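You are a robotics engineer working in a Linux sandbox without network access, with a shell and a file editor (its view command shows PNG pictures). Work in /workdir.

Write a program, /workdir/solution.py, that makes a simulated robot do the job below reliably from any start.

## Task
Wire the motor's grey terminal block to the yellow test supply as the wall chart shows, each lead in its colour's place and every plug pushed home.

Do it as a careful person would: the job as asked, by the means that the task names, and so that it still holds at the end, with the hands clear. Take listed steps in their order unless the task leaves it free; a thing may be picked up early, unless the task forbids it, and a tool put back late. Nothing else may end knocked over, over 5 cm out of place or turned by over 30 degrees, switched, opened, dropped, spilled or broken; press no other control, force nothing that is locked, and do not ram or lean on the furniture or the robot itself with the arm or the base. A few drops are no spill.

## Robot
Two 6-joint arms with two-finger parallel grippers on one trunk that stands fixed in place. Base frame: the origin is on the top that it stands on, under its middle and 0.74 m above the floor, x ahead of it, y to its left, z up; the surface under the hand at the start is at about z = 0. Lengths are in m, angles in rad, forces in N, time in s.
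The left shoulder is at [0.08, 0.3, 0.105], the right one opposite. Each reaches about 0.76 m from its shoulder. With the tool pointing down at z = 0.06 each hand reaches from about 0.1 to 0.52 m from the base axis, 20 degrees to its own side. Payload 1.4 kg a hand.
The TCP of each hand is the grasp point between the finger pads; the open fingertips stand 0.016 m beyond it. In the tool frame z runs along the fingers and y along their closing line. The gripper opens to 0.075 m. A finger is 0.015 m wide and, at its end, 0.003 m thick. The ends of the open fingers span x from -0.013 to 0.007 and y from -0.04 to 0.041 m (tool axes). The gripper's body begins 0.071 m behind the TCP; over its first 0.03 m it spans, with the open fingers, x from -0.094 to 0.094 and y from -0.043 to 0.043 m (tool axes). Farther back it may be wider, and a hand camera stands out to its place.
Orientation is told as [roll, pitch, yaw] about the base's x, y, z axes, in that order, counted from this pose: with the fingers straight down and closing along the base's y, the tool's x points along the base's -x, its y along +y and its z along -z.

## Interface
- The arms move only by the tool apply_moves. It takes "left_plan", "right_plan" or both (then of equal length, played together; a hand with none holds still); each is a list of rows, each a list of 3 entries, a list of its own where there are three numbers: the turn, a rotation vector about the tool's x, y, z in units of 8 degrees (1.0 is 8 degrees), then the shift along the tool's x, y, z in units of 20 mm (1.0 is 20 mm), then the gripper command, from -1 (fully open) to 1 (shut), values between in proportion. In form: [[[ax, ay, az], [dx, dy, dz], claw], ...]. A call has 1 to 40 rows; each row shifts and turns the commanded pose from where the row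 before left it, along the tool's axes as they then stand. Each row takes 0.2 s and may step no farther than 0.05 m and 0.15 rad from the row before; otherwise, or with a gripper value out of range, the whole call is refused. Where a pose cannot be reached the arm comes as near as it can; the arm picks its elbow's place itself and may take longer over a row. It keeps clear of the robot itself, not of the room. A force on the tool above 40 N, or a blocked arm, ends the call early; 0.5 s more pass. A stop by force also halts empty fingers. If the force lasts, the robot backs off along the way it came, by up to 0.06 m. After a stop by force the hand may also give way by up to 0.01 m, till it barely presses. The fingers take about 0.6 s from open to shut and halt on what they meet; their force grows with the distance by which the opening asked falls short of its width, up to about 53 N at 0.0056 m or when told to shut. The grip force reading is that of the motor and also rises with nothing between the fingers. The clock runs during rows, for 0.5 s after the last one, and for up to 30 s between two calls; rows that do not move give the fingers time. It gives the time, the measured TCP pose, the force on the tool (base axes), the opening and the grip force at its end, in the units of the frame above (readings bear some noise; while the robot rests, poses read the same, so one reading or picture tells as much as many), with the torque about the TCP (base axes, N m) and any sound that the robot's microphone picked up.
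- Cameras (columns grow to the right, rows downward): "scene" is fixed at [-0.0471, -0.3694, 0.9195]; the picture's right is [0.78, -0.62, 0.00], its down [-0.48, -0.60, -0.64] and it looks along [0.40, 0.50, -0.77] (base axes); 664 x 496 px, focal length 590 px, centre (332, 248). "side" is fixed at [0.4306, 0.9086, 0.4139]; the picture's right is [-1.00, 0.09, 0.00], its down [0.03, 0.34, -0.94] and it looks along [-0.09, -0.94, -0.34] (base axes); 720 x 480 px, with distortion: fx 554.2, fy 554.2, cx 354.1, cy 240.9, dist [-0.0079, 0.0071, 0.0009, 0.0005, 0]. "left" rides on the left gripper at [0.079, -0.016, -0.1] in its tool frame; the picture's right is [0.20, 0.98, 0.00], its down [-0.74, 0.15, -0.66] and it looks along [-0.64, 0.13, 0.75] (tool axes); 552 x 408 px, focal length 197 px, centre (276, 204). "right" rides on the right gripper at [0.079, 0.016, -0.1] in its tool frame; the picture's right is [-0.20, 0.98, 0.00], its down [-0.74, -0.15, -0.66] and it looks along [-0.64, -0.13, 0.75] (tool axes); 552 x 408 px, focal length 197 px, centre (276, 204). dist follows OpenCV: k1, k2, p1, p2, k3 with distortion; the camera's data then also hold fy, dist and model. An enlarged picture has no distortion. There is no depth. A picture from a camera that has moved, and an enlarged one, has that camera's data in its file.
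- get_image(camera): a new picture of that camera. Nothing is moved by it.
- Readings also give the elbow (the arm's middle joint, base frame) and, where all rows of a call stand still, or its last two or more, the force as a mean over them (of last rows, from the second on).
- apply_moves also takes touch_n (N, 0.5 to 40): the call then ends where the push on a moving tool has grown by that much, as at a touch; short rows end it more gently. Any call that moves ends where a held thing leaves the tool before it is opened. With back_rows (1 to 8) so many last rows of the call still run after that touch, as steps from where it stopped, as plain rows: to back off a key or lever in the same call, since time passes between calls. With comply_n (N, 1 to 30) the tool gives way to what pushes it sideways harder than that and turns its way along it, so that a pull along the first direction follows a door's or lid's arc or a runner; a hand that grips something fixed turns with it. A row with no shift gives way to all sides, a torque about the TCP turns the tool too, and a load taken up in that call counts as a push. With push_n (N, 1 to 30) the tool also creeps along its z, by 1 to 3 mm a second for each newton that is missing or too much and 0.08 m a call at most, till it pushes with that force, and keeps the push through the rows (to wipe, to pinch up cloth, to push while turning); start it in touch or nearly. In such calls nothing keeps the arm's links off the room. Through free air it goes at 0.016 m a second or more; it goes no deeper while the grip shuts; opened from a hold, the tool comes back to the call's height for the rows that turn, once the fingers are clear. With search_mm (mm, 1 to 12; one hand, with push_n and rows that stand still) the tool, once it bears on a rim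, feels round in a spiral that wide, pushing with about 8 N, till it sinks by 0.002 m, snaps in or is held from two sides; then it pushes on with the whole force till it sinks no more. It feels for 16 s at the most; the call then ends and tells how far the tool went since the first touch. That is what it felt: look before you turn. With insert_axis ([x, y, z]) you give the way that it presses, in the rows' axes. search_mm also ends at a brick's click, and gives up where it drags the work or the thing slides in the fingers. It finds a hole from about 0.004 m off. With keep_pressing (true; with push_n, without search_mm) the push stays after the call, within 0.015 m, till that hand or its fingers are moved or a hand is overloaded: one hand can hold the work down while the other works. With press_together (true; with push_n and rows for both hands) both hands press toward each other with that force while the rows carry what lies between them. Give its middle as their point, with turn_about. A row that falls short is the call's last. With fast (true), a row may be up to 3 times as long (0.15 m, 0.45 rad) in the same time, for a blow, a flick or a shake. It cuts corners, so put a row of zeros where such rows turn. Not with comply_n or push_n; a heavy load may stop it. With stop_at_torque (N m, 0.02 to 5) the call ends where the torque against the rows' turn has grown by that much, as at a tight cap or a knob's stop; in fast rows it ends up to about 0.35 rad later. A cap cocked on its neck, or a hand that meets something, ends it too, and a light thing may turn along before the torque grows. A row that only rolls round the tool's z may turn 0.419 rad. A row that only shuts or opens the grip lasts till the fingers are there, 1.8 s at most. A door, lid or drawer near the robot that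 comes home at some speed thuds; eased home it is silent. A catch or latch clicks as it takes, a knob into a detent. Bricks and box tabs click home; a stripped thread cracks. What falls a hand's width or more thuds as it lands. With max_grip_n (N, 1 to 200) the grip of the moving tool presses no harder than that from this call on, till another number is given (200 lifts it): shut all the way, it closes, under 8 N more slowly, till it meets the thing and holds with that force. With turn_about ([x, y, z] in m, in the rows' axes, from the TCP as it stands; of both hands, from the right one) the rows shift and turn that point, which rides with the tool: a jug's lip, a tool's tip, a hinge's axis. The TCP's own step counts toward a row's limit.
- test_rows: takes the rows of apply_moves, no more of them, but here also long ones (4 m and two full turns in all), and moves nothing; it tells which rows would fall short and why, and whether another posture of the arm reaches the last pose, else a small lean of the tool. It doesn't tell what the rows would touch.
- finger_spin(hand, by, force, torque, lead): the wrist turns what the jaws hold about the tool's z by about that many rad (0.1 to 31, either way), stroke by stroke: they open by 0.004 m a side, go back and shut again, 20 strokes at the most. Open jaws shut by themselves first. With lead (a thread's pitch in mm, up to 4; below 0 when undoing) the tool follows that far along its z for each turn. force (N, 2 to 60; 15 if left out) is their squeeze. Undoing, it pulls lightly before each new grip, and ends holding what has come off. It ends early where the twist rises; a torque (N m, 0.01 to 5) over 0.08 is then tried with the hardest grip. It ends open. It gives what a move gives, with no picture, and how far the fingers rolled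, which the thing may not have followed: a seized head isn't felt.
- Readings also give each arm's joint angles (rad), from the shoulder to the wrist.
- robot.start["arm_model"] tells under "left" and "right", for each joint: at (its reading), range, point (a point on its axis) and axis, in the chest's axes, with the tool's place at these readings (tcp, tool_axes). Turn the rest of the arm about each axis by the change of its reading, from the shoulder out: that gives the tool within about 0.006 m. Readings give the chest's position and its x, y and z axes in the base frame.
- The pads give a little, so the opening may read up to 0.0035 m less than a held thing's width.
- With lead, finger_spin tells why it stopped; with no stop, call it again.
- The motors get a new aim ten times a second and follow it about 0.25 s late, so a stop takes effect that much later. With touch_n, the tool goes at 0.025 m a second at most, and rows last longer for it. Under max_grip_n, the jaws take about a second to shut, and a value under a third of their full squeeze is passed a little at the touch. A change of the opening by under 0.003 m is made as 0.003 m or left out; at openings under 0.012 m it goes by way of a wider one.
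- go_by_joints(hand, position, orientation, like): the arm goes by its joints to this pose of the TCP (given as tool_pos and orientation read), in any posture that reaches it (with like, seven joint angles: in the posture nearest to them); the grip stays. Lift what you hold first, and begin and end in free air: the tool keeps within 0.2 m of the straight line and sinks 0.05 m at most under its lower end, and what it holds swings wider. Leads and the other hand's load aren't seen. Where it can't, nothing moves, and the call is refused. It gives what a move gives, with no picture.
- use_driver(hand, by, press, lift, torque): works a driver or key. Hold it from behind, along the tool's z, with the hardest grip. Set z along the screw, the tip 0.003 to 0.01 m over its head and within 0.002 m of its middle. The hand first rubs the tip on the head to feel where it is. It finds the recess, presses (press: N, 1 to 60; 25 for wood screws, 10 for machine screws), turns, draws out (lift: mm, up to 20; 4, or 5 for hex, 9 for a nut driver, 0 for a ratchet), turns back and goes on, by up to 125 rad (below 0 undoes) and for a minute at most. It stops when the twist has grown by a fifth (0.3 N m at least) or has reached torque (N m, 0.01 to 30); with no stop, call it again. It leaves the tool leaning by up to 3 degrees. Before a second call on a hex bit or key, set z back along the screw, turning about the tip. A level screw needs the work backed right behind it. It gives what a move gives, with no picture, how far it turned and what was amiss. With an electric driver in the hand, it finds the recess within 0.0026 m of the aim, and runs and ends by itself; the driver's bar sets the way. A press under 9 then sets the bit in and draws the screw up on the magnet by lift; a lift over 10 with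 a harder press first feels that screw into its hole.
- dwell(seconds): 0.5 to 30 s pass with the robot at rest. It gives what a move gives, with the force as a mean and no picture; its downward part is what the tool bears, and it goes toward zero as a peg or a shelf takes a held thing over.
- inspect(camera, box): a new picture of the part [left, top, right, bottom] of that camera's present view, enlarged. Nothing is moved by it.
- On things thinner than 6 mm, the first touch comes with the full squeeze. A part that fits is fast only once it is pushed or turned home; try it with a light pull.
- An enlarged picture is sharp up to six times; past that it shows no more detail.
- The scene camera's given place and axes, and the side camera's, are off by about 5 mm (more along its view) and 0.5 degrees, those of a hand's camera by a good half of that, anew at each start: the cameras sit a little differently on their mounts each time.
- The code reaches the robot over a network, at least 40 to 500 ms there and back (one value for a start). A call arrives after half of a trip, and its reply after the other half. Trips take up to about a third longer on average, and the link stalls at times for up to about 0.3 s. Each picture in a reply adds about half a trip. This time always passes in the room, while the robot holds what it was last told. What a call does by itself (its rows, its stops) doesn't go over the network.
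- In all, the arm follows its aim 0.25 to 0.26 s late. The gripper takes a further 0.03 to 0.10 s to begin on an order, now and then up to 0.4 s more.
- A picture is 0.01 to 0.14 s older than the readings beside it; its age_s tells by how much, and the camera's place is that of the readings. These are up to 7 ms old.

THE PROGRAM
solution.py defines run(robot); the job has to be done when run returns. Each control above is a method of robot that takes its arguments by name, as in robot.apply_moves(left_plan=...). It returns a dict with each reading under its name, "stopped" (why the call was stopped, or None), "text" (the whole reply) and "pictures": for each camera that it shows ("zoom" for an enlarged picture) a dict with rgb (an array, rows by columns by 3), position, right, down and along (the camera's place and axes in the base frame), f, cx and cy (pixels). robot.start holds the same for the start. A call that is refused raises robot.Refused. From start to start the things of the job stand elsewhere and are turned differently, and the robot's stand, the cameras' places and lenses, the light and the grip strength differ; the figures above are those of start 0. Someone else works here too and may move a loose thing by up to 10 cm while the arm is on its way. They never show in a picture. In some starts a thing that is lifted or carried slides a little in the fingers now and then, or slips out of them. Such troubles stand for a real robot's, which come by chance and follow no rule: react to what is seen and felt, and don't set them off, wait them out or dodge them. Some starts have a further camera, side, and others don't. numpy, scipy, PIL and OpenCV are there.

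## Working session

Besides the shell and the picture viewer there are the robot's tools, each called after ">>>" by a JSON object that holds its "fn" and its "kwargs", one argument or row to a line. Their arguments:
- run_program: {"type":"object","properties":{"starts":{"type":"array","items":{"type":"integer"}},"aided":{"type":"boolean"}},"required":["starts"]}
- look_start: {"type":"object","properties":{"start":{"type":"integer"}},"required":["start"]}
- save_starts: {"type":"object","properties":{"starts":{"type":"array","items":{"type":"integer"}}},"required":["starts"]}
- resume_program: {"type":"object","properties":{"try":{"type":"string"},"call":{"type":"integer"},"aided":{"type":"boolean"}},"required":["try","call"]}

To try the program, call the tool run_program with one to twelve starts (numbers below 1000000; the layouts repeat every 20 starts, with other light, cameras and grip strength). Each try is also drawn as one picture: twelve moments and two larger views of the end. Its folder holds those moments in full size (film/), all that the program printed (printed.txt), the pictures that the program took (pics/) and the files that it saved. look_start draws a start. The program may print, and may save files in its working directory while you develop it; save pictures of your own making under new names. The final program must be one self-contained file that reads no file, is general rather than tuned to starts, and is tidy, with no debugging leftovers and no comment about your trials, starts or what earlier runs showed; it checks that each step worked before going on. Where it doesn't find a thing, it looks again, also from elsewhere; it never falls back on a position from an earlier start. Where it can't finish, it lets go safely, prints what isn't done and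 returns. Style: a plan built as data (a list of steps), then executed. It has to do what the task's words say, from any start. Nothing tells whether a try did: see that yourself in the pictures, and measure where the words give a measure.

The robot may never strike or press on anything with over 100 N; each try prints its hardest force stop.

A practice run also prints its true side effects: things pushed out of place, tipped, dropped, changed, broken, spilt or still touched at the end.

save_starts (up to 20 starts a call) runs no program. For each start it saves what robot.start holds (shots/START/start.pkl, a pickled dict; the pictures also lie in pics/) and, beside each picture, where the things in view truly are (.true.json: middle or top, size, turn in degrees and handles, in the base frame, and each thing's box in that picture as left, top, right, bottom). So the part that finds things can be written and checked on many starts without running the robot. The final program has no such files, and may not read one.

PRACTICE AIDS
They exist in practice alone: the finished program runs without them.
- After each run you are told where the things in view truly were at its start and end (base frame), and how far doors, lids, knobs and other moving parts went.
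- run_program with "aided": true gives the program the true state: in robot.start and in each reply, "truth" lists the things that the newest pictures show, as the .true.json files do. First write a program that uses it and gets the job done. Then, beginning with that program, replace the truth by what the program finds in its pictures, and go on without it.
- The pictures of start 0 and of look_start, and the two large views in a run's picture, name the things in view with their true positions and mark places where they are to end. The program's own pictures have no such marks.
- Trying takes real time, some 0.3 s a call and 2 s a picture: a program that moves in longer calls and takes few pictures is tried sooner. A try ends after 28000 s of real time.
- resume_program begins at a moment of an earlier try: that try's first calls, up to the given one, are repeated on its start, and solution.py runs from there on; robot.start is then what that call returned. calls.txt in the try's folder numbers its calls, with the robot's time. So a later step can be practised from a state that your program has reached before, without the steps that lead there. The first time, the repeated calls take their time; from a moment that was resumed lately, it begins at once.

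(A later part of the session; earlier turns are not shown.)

```bash
cd /workdir; cat src/c_view.py src/d_plug.py
```

```text
# ---------------------------------------------------------------------------- pictures

WIDTH, HEIGHT = 552, 408
WIDE_BOX, HAND_BOX, HELD_BOX = (138, 20, 414, 224), (198, 120, 368, 246), (220, 124, 339, 212)
FINGERTIPS = np.array([[0.007, -0.039, 0.014], [0.007, 0.039, 0.014]])


class View:
    """A picture and the place and axes (right, down, along) of its camera."""

    def __init__(self, picture):
        self.rgb, self.focal = picture['rgb'], picture['f']
        self.centre = np.array([picture['cx'], picture['cy']]) - 0.5
        self.place = np.array(picture['position'])
        self.axes = stack(picture['right'], picture['down'], picture['along'])
        self.read = self.joints = None

    def moved(self, place, axes):
        view = copy(self)
        view.place, view.axes = place, axes
        return view

    def project(self, points):
        local = (points - self.place) @ self.axes
        return self.centre + self.focal * local[..., :2] / np.maximum(local[..., 2:], 1e-3)

    def slopes(self, pixels):
        return (pixels - self.centre) / self.focal

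    def rays(self, pixels):
        slopes = self.slopes(pixels)
        return unit(stack(slopes[..., 0], slopes[..., 1], 1.0) @ self.axes.T)

    def at_height(self, pixels, height):
        rays = self.rays(pixels)
        return self.place + rays * (height - self.place[2]) / np.minimum(rays[..., 2:], -1e-3)

    def scale(self, point):
        """Pixels to the metre at this point."""
        return self.focal / ((point - self.place) @ self.axes[:, 2])


def sample(image, pixels, outside=0.0):
    """The image's values at pixels of any shape."""
    flat = np.asarray(pixels, np.float32).reshape(-1, 2)
    padded = np.pad(flat, ((0, 1024 - len(flat) % 1024), (0, 0))).reshape(-1, 1024, 2)
    values = cv2.remap(image, padded, None, cv2.INTER_LINEAR, borderValue=(outside,) * 4)
    return values.reshape(-1, *image.shape[2:])[:len(flat)].reshape(pixels.shape[:-1] + image.shape[2:])


def blur(image, sigma):
    return cv2.GaussianBlur(image.astype(np.float32), (0, 0), sigma)


class Camera:
    """The camera on a hand."""

    def __init__(self, arm):
        self.arm = arm
        self.whole = View(arm.reply['pictures'][arm.hand])
        place, axes = arm.read_pose()
        self.nominal = (self.whole.place - place) @ axes, axes.T @ self.whole.axes
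        self.errors = np.zeros(6)

    def mount(self, errors=None):
        """The camera's place and axes in the tool frame."""
        errors = self.errors if errors is None else errors
        return self.nominal[0] + errors[:3], self.nominal[1] @ from_vector(errors[3:])

    def pose(self, q, errors=None):
        place, axes = self.arm.forward(q)
        offset, turned = self.mount(errors)
        return place + apply(axes, offset), axes @ turned

    def take(self, box):
        view = View(self.arm.robot.inspect(camera=self.arm.hand, box=[int(v) for v in box])['pictures']['zoom'])
        axes = view.axes @ self.nominal[1].T
        view.read = self.arm.inverse(view.place - axes @ self.nominal[0], axes)
        view.joints = view.read + self.arm.error(view.read)
        view.place, view.axes = self.pose(view.joints)
        return view

    def zoom(self, point, half_height):
        """An enlarged picture around a point."""
        self.whole.place, self.whole.axes = self.pose(self.arm.joints())
        half = np.clip(half_height * self.whole.scale(point), HEIGHT / 12, HEIGHT / 2)
        half = np.array([half * WIDTH / HEIGHT, half])
        middle = np.clip(self.whole.project(point), half, np.array([WIDTH, HEIGHT]) - half)
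        return self.take(np.round(np.r_[middle - half, middle + half]))


def dark_spots(view, height, radius):
    """The middles of the dark round spots of about this radius on a level surface."""
    grey = blur(view.rgb[..., :2].mean(2), 0.6)
    size = int(4 * radius * view.focal / (view.place[2] - height)) | 1
    ground = cv2.morphologyEx(grey, cv2.MORPH_CLOSE, np.ones((size, size), np.uint8))
    spots = []
    for limit in (0.55, 0.7, 0.85):
        for outline in cv2.findContours(np.uint8(grey < limit * ground), cv2.RETR_LIST, cv2.CHAIN_APPROX_NONE)[0]:
            if len(outline) < 14:
                continue
            points = view.at_height(outline[:, 0].astype(float), height)
            weights = np.linalg.lstsq(stack(2 * points[:, 0], 2 * points[:, 1], 1.0),
                                      dot(points[:, :2], points[:, :2]), rcond=None)[0]
            middle = np.r_[weights[:2], height]
            radii = np.linalg.norm(points - middle, axis=1)
            if not 0.7 < radii.mean() / radius < 1.3 or radii.std() > 0.04 * radius + 0.35 / view.scale(middle):
                continue
            circle = radii.mean() * level(np.linspace(0, 2 * np.pi, 24, endpoint=False))
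            hole, dark, around = (sample(grey, view.project(middle + k * circle)) for k in (0.1, 0.7, 1.4))
            if np.percentile(around, 20) > 1.2 * max(np.percentile(dark, 80), 1.1 * hole.mean()) and all(
                    np.linalg.norm(middle - spot) > radius for spot in spots):
                spots.append(middle)
    return np.array(spots).reshape(-1, 3)


def fingertips(views):
    """The picture slopes of the two open fingertips, which alone stay dark in all views."""
    grey = blur(np.percentile([view.rgb.mean(2) for view in views], 85, axis=0), 0.7)
    tips = []
    for left, right in ((0, WIDTH // 2), (WIDTH // 2, WIDTH)):
        part = grey[HEIGHT // 2:, left:right]
        limit = (np.percentile(part, 2) + np.median(part)) / 2
        count, labels, stats, _ = cv2.connectedComponentsWithStats(np.uint8(part < limit))
        if count < 2:
            raise Trouble('the fingertips are not seen')
        rows, columns = np.nonzero(labels == 1 + np.argmax(stats[1:, cv2.CC_STAT_AREA]))
        tips.append([left + columns[rows <= rows.min() + 2].mean(), HEIGHT // 2 + rows.min() - 0.5])
    return views[0].slopes(np.array(tips))


# ---------------------------------------------------------------------------- colours and plugs

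COLOURS = ('brown', 'blue', 'black', 'green')
PAD = np.array([-0.001, 0, 0.0095])  # where the fingers press on a plug, in the tool frame
HOLD = 0.005  # how far that is from the plug's rear


def tints(rgb):
    """The logarithms of green over red, of green over blue, and of the brightness."""
    red, green, blue = np.log(np.moveaxis(blur(rgb, 0.8), -1, 0) + 6)
    return stack(green - red, green - blue, (red + green + blue) / 3)


def ramp(value, low, high):
    return np.clip((value - low) / (high - low), 0, 1).astype(np.float32)


def paint(view, white, scale):
    """For each colour of lead, and for wood, how surely each pixel shows it (0 to 1)."""
    a, b, light = np.moveaxis(tints(view.rgb) - np.r_[white, 0].astype(np.float32), -1, 0)
    size = int(0.024 * scale) | 1
    dark = cv2.morphologyEx(light, cv2.MORPH_CLOSE, np.ones((size, size), np.uint8)) - light
    return {
        'brown': np.minimum(ramp(-a - 0.5 * b, 0.07, 0.16), ramp(-a, 0.1, 0.28)),
        'blue': ramp(-b, 0.08, 0.42),
        'green': np.minimum(ramp(a, 0.25, 0.55), ramp(b, 0.1, 0.3)),
        'black': np.minimum(ramp(dark - 2.5 * (a + b), -0.1, 0.4) * ramp(dark, 0.15, 0.4),
                            ramp(np.hypot(a, b), 0.28, 0.16)),
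        'wood': np.min([ramp(-a - 0.5 * b, 0.16, 0.09), ramp(b, 0.15, 0.27), ramp(b, 0.95, 0.8),
                        ramp(a, 0.02, -0.06)], 0)}


class Plug:
    """One pose of a plug, or many: the middle of its body, and the ways to its pin and to its cord."""

    def __init__(self, middle, axis, boss):
        self.middle, self.axis, self.boss = middle, axis, boss

    @classmethod
    def at(cls, x):
        """From a place, a heading, a dip and a roll."""
        axes = turn(2, x[..., 3]) @ turn(1, x[..., 4]) @ turn(0, x[..., 5])
        return cls(x[..., :3], axes[..., 0], axes[..., 1])

    def along(self, distance):
        """The point on the axis so far from the rear."""
        return self.middle + (distance - BODY_LENGTH / 2) * self.axis

    def tip(self):
        return self.along(BODY_LENGTH + PIN_LENGTH)

    def outlet(self):
        return self.along(BOSS_FROM_REAR) + BOSS_REACH * self.boss

    def covers(self, view, points):
        """Which of the points the view shows on the plug or at its edge."""
        body = self.along(np.linspace(0.003, BODY_LENGTH - 0.003, 9)[:, None])
        spots = np.vstack([body, self.outlet() - np.outer((0, 0.004, 0.008), self.boss)])
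        radii = np.r_[[BODY_RADIUS + 0.003] * 9, [BOSS_RADIUS + 0.0025] * 3]
        gaps = np.cross(unit(points - view.place)[:, None], spots - view.place)
        return (np.linalg.norm(gaps, axis=2) < radii).any(1)


def flanks(eye, start, end, radius, count=6):
    """Points on a cylinder's two straight edges as the eye sees them, and the outward ways there."""
    side = unit(np.cross(end - start, start - eye))[..., None, :]
    line = start[..., None, :] + np.linspace(0, 1, count)[:, None] * (end - start)[..., None, :]
    ways = side * np.repeat([1, -1], count)[:, None]
    return np.concatenate([line, line], -2) + radius * ways, ways


def cap(eye, middle, outward, radius, count=5):
    """Points on the outline of a cylinder's end as the eye sees it, and the outward ways there."""
    sight = unit(middle - eye)
    slant = dot(sight, outward)[..., None]
    side = unit(np.cross(outward, sight))
    near, ahead = np.sign(slant) * np.cross(outward, side), unit(outward - slant * sight)
    across = np.linspace(-0.8, 0.8, count)[:, None]
    bulge = np.sqrt(1 - across ** 2)
    points = middle[..., None, :] + radius * (across * side[..., None, :] + bulge * near[..., None, :])
    return points, unit(across * (np.abs(slant) * side)[..., None, :] + bulge * ahead[..., None, :])


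def contrast(view, image, edge, step):
    """The image's values just inside an edge less those just outside."""
    points, ways = edge
    inner, outer = (sample(image, view.project(points + shift * ways), np.nan) for shift in (-step, step))
    return np.nan_to_num(inner - outer)


def body_score(view, mask, plug):
    rear, front = plug.along(0), plug.along(BODY_LENGTH)
    edges = (flanks(view.place, plug.along(0.002), plug.along(BODY_LENGTH - 0.002), BODY_RADIUS),
             cap(view.place, rear, -plug.axis, BODY_RADIUS), cap(view.place, front, plug.axis, BODY_RADIUS))
    inside = flanks(view.place, plug.along(0.004), plug.along(BODY_LENGTH - 0.004), 0.4 * BODY_RADIUS, 4)[0]
    steps = np.concatenate([contrast(view, mask, edge, 0.0016) for edge in edges], -1)
    return 0.7 * steps.mean(-1) + 0.3 * sample(mask, view.project(inside)).mean(-1)


def boss_score(view, mask, plug):
    edge = flanks(view.place, plug.outlet() - 0.006 * plug.boss, plug.outlet(), BOSS_RADIUS, 3)
    sides = contrast(view, mask, edge, 0.0016)
    return np.minimum(sides[..., :3], sides[..., 3:]).mean(-1)


def end_marks(view, plug):
    """How clearly a pin shows before the body, and how clearly ribs show on its rear."""
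    image = np.log(blur(view.rgb, 0.0003 * view.scale(plug.middle)) + 15)
    side = unit(np.cross(plug.axis, plug.middle - view.place))
    offsets = np.linspace(-0.005, 0.005, 21)[:, None, None] * side
    pin = plug.along(np.linspace(BODY_LENGTH + 0.004, BODY_LENGTH + 0.015, 12)[:, None])
    across = np.median(sample(image, view.project(pin + offsets)), axis=1)
    shine = np.minimum(*(np.linalg.norm(across[5:-5] - ground, axis=1) for ground in across[[0, -1]])).max()
    ribs = plug.along(np.linspace(0.002, 0.013, 45)[:, None]) + BODY_RADIUS * np.cross(side, plug.axis)
    along = sample(image, view.project(ribs + 0.4 * offsets)).mean((0, 2))
    return shine, np.median(np.abs(along[5:-5] - (along[:-10] + along[10:]) / 2))


def fit_plug(views, masks, guess):
    """The plug that the masks show near the guess, how well it fits, and how sure its pin's end is."""
    masks = [blur(mask, 0.0007 * view.scale(guess)) for view, mask in zip(views, masks)]
    doubt = 1 if len(views) == 1 else 0.25

    def body(x):
        plug = Plug.at(x)
        low = x[..., 2] - BODY_LENGTH / 2 * np.abs(np.sin(x[..., 4])) - BODY_RADIUS * np.abs(np.cos(x[..., 4]))
        unlikely = (40 * np.maximum(-0.002 - low, 0) + doubt * 8 * np.clip(low - 0.003, 0, 0.01)
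                    + doubt * 0.2 * np.minimum(np.abs(plug.axis[..., 2]), 0.5))
        return np.mean([body_score(view, mask, plug) for view, mask in zip(views, masks)], 0) - unlikely

    x, y, z = grid(*[np.arange(-0.03, 0.0301, 0.003)] * 2, np.arange(BODY_RADIUS, max(0.066, guess[2] + 0.02), 0.005))
    places = stack(guess[0] + x, guess[1] + y, z)
    thick = np.min([sample(blur(mask, 0.004 * view.scale(guess)), view.project(places))
                    for view, mask in zip(views, masks)], 0)
    places = places[np.argsort(2 * np.hypot(x, y) + 3 * doubt * z - thick)[:40]]
    index, angle, dip = grid(np.arange(len(places)), np.radians(np.arange(0, 180, 20)), np.radians([0, -35, 35, 75]))
    best, quality = search(body, np.c_[places[index], angle, dip, 0 * dip], [0.003, 0.003, 0.003, 0.2, 0.15, 0])
    choices = []
    for x in (best, best * [1, 1, 1, 1, -1, 1] + [0, 0, 0, np.pi, 0, 0]):
        rolled = x + np.outer(np.radians(np.arange(0, 360, 10)), np.eye(6)[5])
        plugs = Plug.at(rolled)
        bosses = np.mean([boss_score(view, mask, plugs) for view, mask in zip(views, masks)], 0)
        bosses -= plugs.outlet()[:, 2] < -0.002
        plug = Plug.at(rolled[np.argmax(bosses)])
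        shine, ribs = np.mean([end_marks(view, plug) for view in views], 0)
        choices.append((bosses.max() + 0.6 * shine + 6 * ribs, plug))
    (worse, _), (better, plug) = sorted(choices, key=lambda choice: choice[0])
    return plug, quality, better - worse


def refit_plug(view, mask, plug):
    """The plug as one more view shows it, shifted and turned on the level, and how well it fits."""
    mask = blur(mask, 0.0007 * view.scale(plug.middle))

    def moved(x):
        spin = turn(2, x[..., 2])
        return Plug(plug.middle + x * [1, 1, 0], apply(spin, plug.axis), apply(spin, plug.boss))

    def score(x):
        return body_score(view, mask, moved(x)) + 0.2 * boss_score(view, mask, moved(x))

    across = np.arange(-0.008, 0.0081, 0.002)
    best, quality = search(score, stack(*grid(across, across, 0.0)), [0.001, 0.001, 0.05])
    return moved(best), quality


def lumps(view, mask, height, least, most):
    """The places where the mask shows something whose half width lies in this range."""
    depth = cv2.distanceTransform(np.uint8(blur(mask, 1.0) > 0.45), cv2.DIST_L2, 5)
    depth = blur(depth, 1.5)
    rows, columns = np.nonzero((depth > 2) & (depth >= cv2.dilate(depth, np.ones((15, 15), np.uint8))))
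    points = view.at_height(stack(columns, rows).astype(float), height)
    half = depth[rows, columns] / view.scale(points)
    return points[(half > least) & (half < most)]


def hull(views, masks, middle, reach):
    """The points in the space around the middle that the masks cover wherever they are in view."""
    across = np.arange(-reach, reach, 0.002)
    points = stack(*grid(across + middle[0], across + middle[1], np.arange(0.002, 0.07, 0.002)))
    values = np.array([sample(blur(mask, 1.5), view.project(points), np.nan) for view, mask in zip(views, masks)])
    return points[((values > 0.7).sum(0) >= 2) & ~(values < 0.4).any(0)]


def held_plug(x):
    """A plug in the tool frame, from its tilt in the fingers' plane, two shifts, the hold and a skew."""
    tilt, shift, aside, hold, skew = np.moveaxis(x, -1, 0)
    axis = unit(stack(np.sin(tilt), skew, np.cos(tilt)))
    middle = PAD + stack(shift * np.cos(tilt), aside, -shift * np.sin(tilt))
    return Plug(middle + (BODY_LENGTH / 2 - hold)[..., None] * axis, axis, None)


def fit_held(views, masks, tilts):
    """The plug between the fingers, near one of these tilts, and how well it fits the views (tool frame)."""
    eye, scale = views[0].place, views[0].scale(PAD)
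    masks = [blur(mask, 0.0005 * scale) for mask in masks]
    images = [np.log(blur(view.rgb, 0.0002 * scale) + 15) for view in views]

    def oddness(x):
        odd = (x[:, 1:] - [0, 0, HOLD, 0]) / [0.002, 0.001, 0.004, 0.06]
        return 0.012 * dot(odd, odd)

    def body(plug):
        return (flanks(eye, plug.along(0.022), plug.along(BODY_LENGTH), BODY_RADIUS, 4),
                cap(eye, plug.along(BODY_LENGTH), plug.axis, BODY_RADIUS, 8))

    def by_colour(x):
        edges = body(held_plug(x))
        return np.mean([contrast(view, mask, edge, 0.0012).mean(-1)
                        for view, mask in zip(views, masks) for edge in edges], 0) - oddness(x)

    def by_edges(x):
        plug = held_plug(x)
        edges = (*body(plug), cap(eye, plug.along(0), -plug.axis, BODY_RADIUS - 0.0005),
                 flanks(eye, plug.along(0.039), plug.along(0.046), PIN_RADIUS, 4),
                 cap(eye, plug.tip(), plug.axis, TIP_RADIUS))
        total = 0
        for (edge, weight), (view, image) in product(zip(edges, (0.25, 0.3, 0.1, 0.15, 0.2)), zip(views, images)):
            steps = np.linalg.norm(contrast(view, image, edge, 0.0004), axis=-1)
            total += weight * (steps / (steps + 0.3)).mean(-1) / len(views)
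        return total + 0.5 * by_colour(x)

    tilt, shift, hold = grid(tilts, (-0.002, 0, 0.002), np.arange(0.001, 0.013, 0.002))
    rough, quality = search(by_colour, stack(tilt, shift, 0.0, hold, 0.0), [0.05, 0.001, 0.0005, 0.001, 0.02])
    return held_plug(search(by_edges, [rough], [0.03, 0.001, 0.0003, 0.0015, 0.015], rounds=14)[0]), quality


def fit_socket(view, guess, reach):
    """The middle of the socket's dark disc near the guess, and how clear its rim is."""
    image = np.log(blur(view.rgb[..., :2].mean(2), 0.0002 * view.scale(guess)) + 15)
    ways = level(np.linspace(0, 2 * np.pi, 48, endpoint=False))

    def score(x):
        rim = stack(x[:, 0], x[:, 1], guess[2])[:, None] + DISC_RADIUS * ways
        return np.clip(-contrast(view, image, (rim, ways), 0.0005), -0.3, 1).mean(-1)

    across = np.arange(-reach, reach, 0.0007)
    best, quality = search(score, guess[:2] + stack(*grid(across, across)), [0.0005, 0.0005], rounds=5, size=100)
    return np.r_[best, guess[2]], quality


def fit_standing(views, masks, middle):
    """How much higher than with its middle here an upright plug shows, and how well it fits."""
    masks = [blur(mask, 0.0007 * view.scale(middle)) for view, mask in zip(views, masks)]

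    def score(x):
        plug = Plug(middle + x, -UP + 0 * x, None)
        return np.mean([body_score(view, mask, plug) for view, mask in zip(views, masks)], 0) - 20 * np.hypot(x[:, 0], x[:, 1])

    best, quality = search(score, stack(0.0, 0.0, np.arange(-0.003, PIN_LENGTH, 0.001)), [0.001] * 3)
    return best[2], quality
```

```bash
cd /workdir; cat src/e_bench.py src/f_job.py
```

```text
# ---------------------------------------------------------------------------- the bench

class Row:
    """Evenly spaced sockets or holes, counted from the left. The pose is x, y, z and heading."""

    def __init__(self, count, pitch, top, radius):
        self.count, self.pitch, self.top, self.radius = count, pitch, top, radius
        self.pose = None

    def points(self, pose=None):
        pose = self.pose if pose is None else pose
        return pose[:3] + np.outer(self.pitch * (np.arange(self.count) - (self.count - 1) / 2), level(pose[3]))

    def solid(self, length, before, behind):
        """The box around the row: so long, and reaching so far to the robot and away from it."""
        middle = self.pose[:3] + level(self.pose[3] + np.pi / 2) * (behind - before) / 2
        return Solid(middle, self.pose[3], length, before + behind, self.pose[2])


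class Solid:
    """An upright box that stands on the bench."""

    def __init__(self, middle, angle, length, width, top):
        self.middle, self.axes = np.r_[middle[:2], top / 2], turn(2, angle)
        self.half = np.array([length, width, top]) / 2

    def distance(self, points):
        beyond = np.abs((points - self.middle) @ self.axes) - self.half
        return np.linalg.norm(np.maximum(beyond, 0), axis=-1) + np.minimum(beyond.max(-1), 0)

    def hides(self, eye, points):
        """Whether the box lies between the eye and each of the points."""
        start, way = (eye - self.middle) @ self.axes, (points - eye) @ self.axes + 1e-9
        near, far = (-self.half - start) / way, (self.half - start) / way
        enter, leave = np.minimum(near, far).max(-1), np.maximum(near, far).min(-1)
        return (enter < leave) & (enter < 1) & (leave > 0)


class Bench:
    """What stands fixed around the arm."""

    def __init__(self, arm):
        self.supply = Row(3, SOCKET_PITCH, SUPPLY_TOP, DISC_RADIUS)
        self.block = Row(5, SOCKET_PITCH, BLOCK_TOP, DISC_RADIUS)
        self.racks = []
        self.plugged = {}
        self.body = [Solid(arm.base, 0, 0.08, 0.08, 0.16), Solid(np.array([-0.2, 0]), 0, 0.49, 0.09, 0.5)]
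        self.other_arm = Solid(arm.base * [1, -1, 1], 0, 0.2, 0.2, 0.45)

    def rows(self):
        return [row for row in (self.supply, self.block, *self.racks) if row.pose is not None]

    def socket(self, name):
        return np.vstack([self.supply.points(), self.block.points()])[SOCKETS.index(name)]

    def white(self, views):
        """The tint that the grey block's top has in these views."""
        top = self.block.points()[:, None] + 0.013 * level(np.arange(8) * np.pi / 4)
        values = np.concatenate([sample(tints(view.rgb), view.project(top), np.nan) for view in views]).reshape(-1, 3)
        return np.median(values[values[:, 2] < np.log(235), :2], axis=0)

    def boxes(self):
        """The idle arm, the supply, the block, the motor, the wall and the rear of the next workplace."""
        solids = [self.other_arm]
        if self.supply.pose is not None:
            solids.append(self.supply.solid(0.147, 0.045, 0.04))
        if self.block.pose is not None:
            middle, angle = self.block.pose[:3], self.block.pose[3]
            ahead = level(angle + np.pi / 2)
            solids += [self.block.solid(0.23, 0.045, 0.04),
                       Solid(middle + 0.15 * ahead, angle, 0.2, 0.16, 0.135),
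                       Solid(middle + 0.37 * ahead, angle, 2.0, 0.2, 1.0),
                       Solid(middle + 0.17 * ahead + 0.54 * level(angle), angle, 0.6, 0.2, 0.3)]
        return solids

    def solids(self):
        plugs = [Solid(self.socket(name), 0, 0.018, 0.018, self.socket(name)[2] + BODY_LENGTH)
                 for name in self.plugged]
        racks = [rack.solid(RACK_LENGTH, RACK_WIDTH / 2, RACK_WIDTH / 2) for rack in self.racks]
        return self.boxes() + racks + plugs

    def clearance(self, points):
        """The least distance of each set of points from the solids."""
        return np.min([solid.distance(points).min(-1) for solid in self.solids()], axis=0)

    def space(self, points):
        """The distance of each point from the solids and from the robot's body."""
        return np.min([solid.distance(points) for solid in self.body + self.solids()], axis=0)

    def front(self):
        """The level way from the sockets toward the robot."""
        return level(self.block.pose[3] - np.pi / 2)

    def middle(self):
        """The middle of the open part of the bench before the sockets."""
        return (self.supply.pose[:3] + self.block.pose[:3]) / 2 * [1, 1, 0] + 0.16 * self.front()

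    def on_bench(self, points):
        """Which of the points lie in that open part."""
        local = (points - self.middle()) @ turn(2, heading(self.front()))
        return (np.abs(local[..., :2]) < [0.24, 0.4]).all(-1) & np.all(
            [solid.distance(points) > 0 for solid in self.body + self.boxes()], 0)

    def hides(self, eye, points):
        return np.any([solid.hides(eye, points) for solid in self.body + self.solids()], 0)

    def shows(self, view, points):
        """Which of the points lie in the view's picture with no fixed thing before them."""
        pixels = view.project(points)
        inside = ((pixels > 0) & (pixels < np.array(view.rgb.shape[1::-1]) - 1)).all(-1)
        return inside & ~np.any([solid.hides(view.place, points) for solid in self.body + self.boxes()], 0)


def fit_rack(views, masks, guess):
    """The pose of the rack that the wood masks show near the guess, and how well it fits."""
    along, across = np.linspace(-0.06, 0.06, 7), np.array([-0.006, 0.006])
    edge = np.r_[[(x, side * RACK_WIDTH / 2, 0) for x in along for side in (-1, 1)],
                 [(side * RACK_LENGTH / 2, y, 0) for y in across for side in (-1, 1, -1, 1)]]
    ways = np.trunc(edge / [RACK_LENGTH / 2, RACK_WIDTH / 2, 1] * 1.001)

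    def score(x):
        inner, outer = (stack(x[:, 0], x[:, 1], RACK_TOP)[:, None] + (edge + step * ways) @ turn(2, -x[:, 2])
                        for step in (-0.004, 0.004))
        steps = np.array([sample(mask, view.project(inner), np.nan) - np.minimum(*(
            sample(mask, view.project(outer * [1, 1, level]), np.nan) for level in (0, 1)))
            for view, mask in zip(views, masks)])
        return (np.nansum(steps, 0) / np.maximum(np.isfinite(steps).sum(0), 1)).mean(-1)

    angle, shift = grid(np.radians(np.arange(0, 180, 6)), np.arange(-0.07, 0.071, 0.01))
    best, quality = search(score, np.c_[guess[:2] + shift[:, None] * level(angle)[:, :2], angle], [0.005, 0.005, 0.05])
    return np.r_[best[:2], RACK_TOP, best[2]], quality


# ---------------------------------------------------------------------------- looking around

SURVEY_BOXES = ((38, 0, 276, 176), (276, 0, 514, 176))


class Worker:
    """An arm with its camera: moves clear of things, looks, and calibrates itself."""

    def __init__(self, robot, hand):
        self.arm = Arm(robot, hand)
        self.camera = Camera(self.arm)
        self.bench = Bench(self.arm)
        self.sightings = []
        self.tips = self.white = self.tour = None
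        self.load = np.zeros((0, 3))
        self.leads, self.guesses = {}, {}
        self.arm.jump(self.arm.joints())

    def room(self, q, opening=None, layer=0.04):
        """The distance of the hand and its load from the solids and from a layer of loose things."""
        place, axes = self.arm.forward(q)
        points = np.concatenate([self.arm.outline(q, self.arm.opening if opening is None else opening),
                                 place[..., None, :] + self.load @ np.swapaxes(axes, -1, -2)], -2)
        return np.minimum(self.bench.clearance(points), points[..., 2].min(-1) - layer)

    def travel(self, goal, step=0.04):
        """Go to the goal through free air, arching over what is in the way."""
        arm, start = self.arm, self.arm.aim
        share = np.linspace(0, 1, 13)[:, None]
        wanted = min(0.03, self.room(start) - 0.002, self.room(goal) - 0.002)
        least = min(0.04, arm.margin(start), arm.margin(goal))
        arch = np.minimum(1, 4 * np.minimum(share, 1 - share))
        best = None
        for rise, outward in sorted(product((0, 0.08, 0.16, 0.3, -0.1), (0, 0.15, 0.3, 0.5)), key=np.linalg.norm):
            way = start + share * (goal - start) - arch * np.array([0, rise, outward, 0, 0, 0])
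            lack = max(wanted - self.room(way).min(), 0) + max(least - arm.margin(way).min(), 0) / 4
            if best is None or lack < best[0] - 1e-4:
                best = lack, way
        if best[0] > 0.02:
            raise Trouble('there is no free way')
        arm.play(arm.through(*best[1][3::3], step=step) + [goal])
        if np.linalg.norm(arm.pose()[0] - arm.forward(goal)[0]) > 0.04:
            raise Trouble('the hand is held back')

    def viewpoints(self, target, distance, rows=(80, 120)):
        """Joints from which the target shows in the free part of the picture, and the lines of sight."""
        roll, pitch, swing, row = grid(np.radians(np.arange(-90, 91, 22.5)), np.radians(np.arange(-60, 31, 10)),
                                       np.radians([-20, 0, 20]), rows)
        offset, turned = self.camera.mount()
        slopes = self.camera.whole.slopes(stack(WIDTH / 2, row))
        sight = unit(stack(slopes[:, 0], slopes[:, 1], 1.0)) @ turned.T
        axes = turn(2, heading(target - self.arm.base)) @ turn(1, pitch) @ turn(0, swing) @ turn(2, roll) @ HANG
        q = self.arm.inverse(target - apply(axes, offset + distance * sight), axes)
        sights = apply(axes, sight)
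        usable = (self.arm.margin(q) > 0.08) & (sights[:, 2] < -0.65)
        usable[usable] = self.room(q[usable]) > 0.02
        return q[usable], sights[usable]

    def approach(self, q, shift, stop=0.0):
        """Travel to q shifted by so much, and come in straight until stop is left of the way."""
        near = self.arm.shifted(q, unit(shift) * stop)
        path = self.arm.line(near, shift - unit(shift) * stop)
        self.travel(path[-1])
        self.arm.glide(path[::-1])

    def look_at(self, target, distance, sight=-UP, square=0.0, unlike=()):
        """Bring the camera to see the target, as nearly along this line of sight as it can.

        With square, the picture's width is kept across the bench; unlike are lines of sight to keep
        away from. Returns the line of sight, or None if it did not get there.
        """
        around = target + np.vstack([0.015 * level(np.arange(6) * np.pi / 3), 0 * UP]) + 0.002 * UP
        for stretch in (1, 1.25, 1.5, 2):
            q, sights = self.viewpoints(target, distance * stretch)
            if not len(q):
                continue
            eyes, axes = self.camera.pose(q)
            hidden = self.bench.hides(eyes[:, None], around).mean(-1)
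            cost = (np.linalg.norm(sights - sight, axis=1) + 0.15 * np.linalg.norm(q - self.arm.aim, axis=1)
                    + square * np.abs(axes[:, 0, 0]) + 4 * hidden)
            for other in unlike:
                cost += 3 * np.maximum(0.6 - np.linalg.norm(sights - other, axis=1), 0)
            for best in np.argsort(cost)[:9:4]:
                with suppress(Trouble):
                    self.travel(q[best])
                    return sights[best]
        return None

    def look_around(self, target, half_height, count=3):
        """Enlarged views of the target from different sides."""
        self.arm.grip(0)
        views, sights = [], []
        for angle in heading(target - self.arm.base) + np.arange(count) * 2 * np.pi / count:
            sight = self.look_at(target, 0.2, unit(0.4 * level(angle) - UP), unlike=sights)
            if sight is not None:
                sights.append(sight)
                views.append(self.camera.zoom(target, half_height))
        return views

    def find_row(self, row, guesses):
        """Look at the guessed places until the whole row of sockets is seen."""
        for guess in guesses:
            for aside in (0, 0.4, -0.4):
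                if self.look_at(np.r_[guess[:2], row.top], 0.22, unit(np.array([0.5, aside, -1])), square=2) is None:
                    break
                view = self.camera.take((96, 0, 456, 266))
                points = dark_spots(view, row.top, row.radius)
                around = points[:, None] + 0.012 * level(np.arange(12) * np.pi / 6)
                _, green, blue = np.moveaxis(sample(blur(view.rgb, 1), view.project(around)), -1, 0)
                yellow = np.sum(blue < 0.6 * green, axis=1) >= 3
                points = points[yellow == (row is self.bench.supply)]
                gaps = np.linalg.norm(points[:, None] - points, axis=2)
                points = points[(np.abs(gaps - row.pitch) < 0.25 * row.pitch).any(1)]
                if not len(points):
                    continue
                points, guess = points[np.argsort(-points[:, 1])], points.mean(0)
                steps = np.diff(points, axis=0)
                if len(points) == row.count and np.abs(steps - steps.mean(0)).max() < 0.2 * row.pitch:
                    row.pose = np.r_[guess, heading(steps.mean(0))]
                    return
        raise Trouble('the sockets are not found')

    def sight_rows(self, view):
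        """Note the known sockets and holes that the view shows."""
        for row in self.bench.rows():
            for spot in dark_spots(view, row.top, row.radius):
                misses = np.linalg.norm(row.points() - spot, axis=1)
                if misses.min() < 0.35 * row.pitch:
                    self.sightings.append((row, np.argmin(misses), view.read, view.slopes(view.project(spot))))

    def adjust(self):
        """Fit the joints' errors, the camera's mount and the rows to all sightings."""
        arm, camera, rows = self.arm, self.camera, self.bench.rows()
        owners, places, reads, slopes = zip(*self.sightings)
        firsts = np.cumsum([0] + [row.count for row in rows])
        index = [firsts[rows.index(row)] + place for row, place in zip(owners, places)]
        reads, slopes = np.array(reads), np.array(slopes)
        spread = np.r_[0.002, [0.05] * 5, [0.01] * 4, [0.003] * 3, [0.006] * 3]
        usual = np.r_[USUAL_ERRORS, np.zeros(6)]
        before = np.array([row.pose for row in rows])
        before[:, 2] = [row.top for row in rows]

        def misses(x):
            poses = x[16:].reshape(-1, 4)
            points = np.vstack([row.points(pose) for row, pose in zip(rows, poses)])[index]
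            place, axes = camera.pose(reads + arm.error(reads, x[:10]), x[10:16])
            local = np.einsum('ni,nij->nj', points - place, axes)
            parts = [(local[:, :2] - slopes * local[:, 2:]) / 0.0006, (x[:16] - usual) / spread,
                     (poses - before) / [0.05, 0.05, 0.0004, 0.3]]
            if self.tips is not None:
                offset, turned = camera.mount(x[10:16])
                local = (FINGERTIPS - offset) @ turned
                parts.append((local[:, :2] - self.tips * local[:, 2:]) / 0.0003)
            return np.concatenate([part.ravel() for part in parts])

        guess = np.r_[arm.errors, camera.errors, before.ravel()]
        x = least_squares(misses, guess, loss='soft_l1', f_scale=2, x_scale=0.01).x
        asked = arm.aim - arm.error(arm.aim - arm.error(arm.aim))
        arm.errors, camera.errors = x[:10], x[10:16]
        arm.aim = asked + arm.error(asked)
        for row, pose in zip(rows, x[16:].reshape(-1, 4)):
            row.pose = pose
        return 0.0006 * np.median(np.abs(misses(x)[:slopes.size]))

    def calibrate(self):
        """See the sockets from many postures, and the fingertips with them."""
        targets = [self.bench.socket(name) for name in ('N', 'F2', 'B2')]
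        options = np.vstack([self.viewpoints(target, distance, rows=(100,))[0]
                             for target in targets for distance in (0.18, 0.25)])
        chosen = [self.arm.aim]
        for _ in range(12):
            gaps = np.linalg.norm((options[:, None] - np.array(chosen)) * [2, 1, 1, 1, 1, 0.5], axis=2)
            chosen.append(options[np.argmax(gaps.min(1))])
        views, left = [], chosen[1:]
        while left:
            with suppress(Trouble):
                self.travel(left.pop(np.argmin([np.abs(q - self.arm.aim).max() for q in left])))
                views.append(self.camera.take(WIDE_BOX))
                self.sight_rows(views[-1])
            if len(self.sightings) > 4:
                self.adjust()
        self.tips = fingertips(views)
        self.white = self.bench.white(views)
        if len(self.sightings) < 15 or self.adjust() > 0.0015:
            raise Trouble('the pictures of the sockets do not agree')

    def survey_poses(self, ground):
        """A few postures from which all these points on the bench are seen well."""
        arm = self.arm
        yaw, out, high, pitch, roll = grid(np.radians(np.arange(-135, 136, 15)), np.arange(0.1, 0.5, 0.08),
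                                           (0.14, 0.2), np.radians([-45, -25, 0, 20]), np.radians([-80, 0, 80]))
        q = arm.inverse(arm.base + out[:, None] * level(yaw) + np.outer(high, UP),
                        turn(2, yaw) @ turn(1, pitch) @ turn(2, roll) @ HANG)
        q = q[arm.margin(q) > 0.08]
        q = q[self.room(q, 0) > 0.035]
        place, axes = self.camera.pose(q)
        way = ground - place[:, None]
        local = way @ axes
        pixels = self.camera.whole.centre + self.camera.whole.focal * local[..., :2] / np.maximum(local[..., 2:], 1e-3)
        seen = (np.abs(pixels - [276, 88]) < [225, 78]).all(-1) & (local[..., 2] > 0)
        seen &= ~self.bench.hides(place[:, None], ground)
        quality = seen * np.clip((-unit(way)[..., 2] - 0.5) / 0.25, 0, 1) * np.clip((0.45 - local[..., 2]) / 0.12, 0, 1)
        poses, covered = [], np.zeros(len(ground))
        while True:
            gains = np.maximum(quality - covered, 0).sum(1)
            if gains.max() < 0.015 * len(ground):
                return sorted(poses, key=lambda joints: joints[0])
            poses.append(q[np.argmax(gains)])
            covered = np.maximum(covered, quality[np.argmax(gains)])

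    def survey(self):
        """Look over the bench; note where the leads lie and, the likeliest first, where plugs may."""
        bench = self.bench
        if self.tour is None:
            ground = bench.middle() + stack(*grid(np.arange(-0.22, 0.22, 0.025), np.arange(-0.38, 0.36, 0.025)), 0.005)
            self.tour = self.survey_poses(ground[bench.space(ground) > 0.01])
        if abs(self.tour[-1][0] - self.arm.aim[0]) < abs(self.tour[0][0] - self.arm.aim[0]):
            self.tour.reverse()
        self.arm.grip(0)
        views = []
        for q in self.tour:
            with suppress(Trouble):
                self.travel(q)
                views += [self.camera.take(box) for box in SURVEY_BOXES]
        paints = [paint(view, self.white, view.focal / 0.27) for view in views]
        for colour in COLOURS:
            lead, fits = [], []
            for view, masks in zip(views, paints):
                rows, columns = np.nonzero(blur(masks[colour], 1.5)[::4, ::4] > 0.75)
                points = view.at_height(4.0 * stack(columns, rows), 0.004)
                lead.append(points[self.seen_well(view, points)])
                points = lumps(view, masks[colour], 0.008, 0.0038, 0.011)
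                fits += [fit_plug([view], [masks[colour]], point) for point in points[self.seen_well(view, points)]]
            self.leads[colour] = np.unique(np.round(np.vstack(lead) / 0.004), axis=0) * 0.004
            self.guesses[colour] = []
            for plug, quality, sure in sorted(fits, key=lambda fit: -fit[1] - 0.05 * min(fit[2], 2)):
                if quality > 0.55 and all(np.linalg.norm((plug.middle - other)[:2]) > 0.018
                                          for other in self.guesses[colour]):
                    self.guesses[colour].append(plug.middle)
        return views, paints

    def seen_well(self, view, points):
        steep = unit(view.place - points)[:, 2] > 0.5
        return steep & self.bench.on_bench(points) & self.bench.shows(view, points)

    def find_racks(self, views, paints):
        """Find the wooden racks in the survey, and take their holes into the calibration."""
        bench, masks = self.bench, [blur(masks['wood'], 2) for masks in paints]
        points = [lumps(view, mask, RACK_TOP, 0.008, 0.025) for view, mask in zip(views, masks)]
        points = np.vstack([some[self.seen_well(view, some)] for view, some in zip(views, points)])
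        fits = []
        while len(points):
            fits.append(fit_rack(views, masks, points[0]))
            pose = fits[-1][0]
            points = points[1:][Solid(pose, pose[3], RACK_LENGTH, RACK_WIDTH, RACK_TOP).distance(points[1:]) > 0.02]
        for pose, quality in sorted(fits, key=lambda fit: -fit[1]):
            if quality > 0.68 and all(np.linalg.norm(pose[:2] - rack.pose[:2]) > 0.1 for rack in bench.racks):
                bench.racks.append(Row(4, RACK_PITCH, RACK_TOP, RACK_HOLE))
                bench.racks[-1].pose = pose
        if not bench.racks:
            raise Trouble('no rack is found')
        for rack in bench.racks:
            for view in self.look_around(rack.pose[:3], 0.075, count=4):
                self.sight_rows(view)
        self.adjust()


def locate_supply(robot):
    """Roughly where the scene camera shows yellow things on the bench, the largest first."""
    view = View(robot.start['pictures']['scene'])
    hue, saturation, value = cv2.split(cv2.cvtColor(cv2.GaussianBlur(view.rgb, (0, 0), 1), cv2.COLOR_RGB2HSV))
    yellow = np.uint8((hue >= 17) & (hue <= 35) & (saturation > 150) & (value > 60))
    _, _, stats, middles = cv2.connectedComponentsWithStats(cv2.morphologyEx(yellow, cv2.MORPH_OPEN, np.ones((5, 5))))
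    points = view.at_height(middles[1:][np.argsort(-stats[1:, cv2.CC_STAT_AREA])], 0.7 * SUPPLY_TOP)
    return [point for point in points if 0.2 < point[0] < 0.6 and abs(point[1]) < 0.8]


def park(arm):
    """Draw the hand back and up, turned to its own side."""
    yaw = 0.7 * arm.side
    arm.jump(arm.inverse(arm.base + 0.22 * level(yaw) + 0.2 * UP, turn(2, yaw) @ turn(1, -0.4) @ HANG))
```

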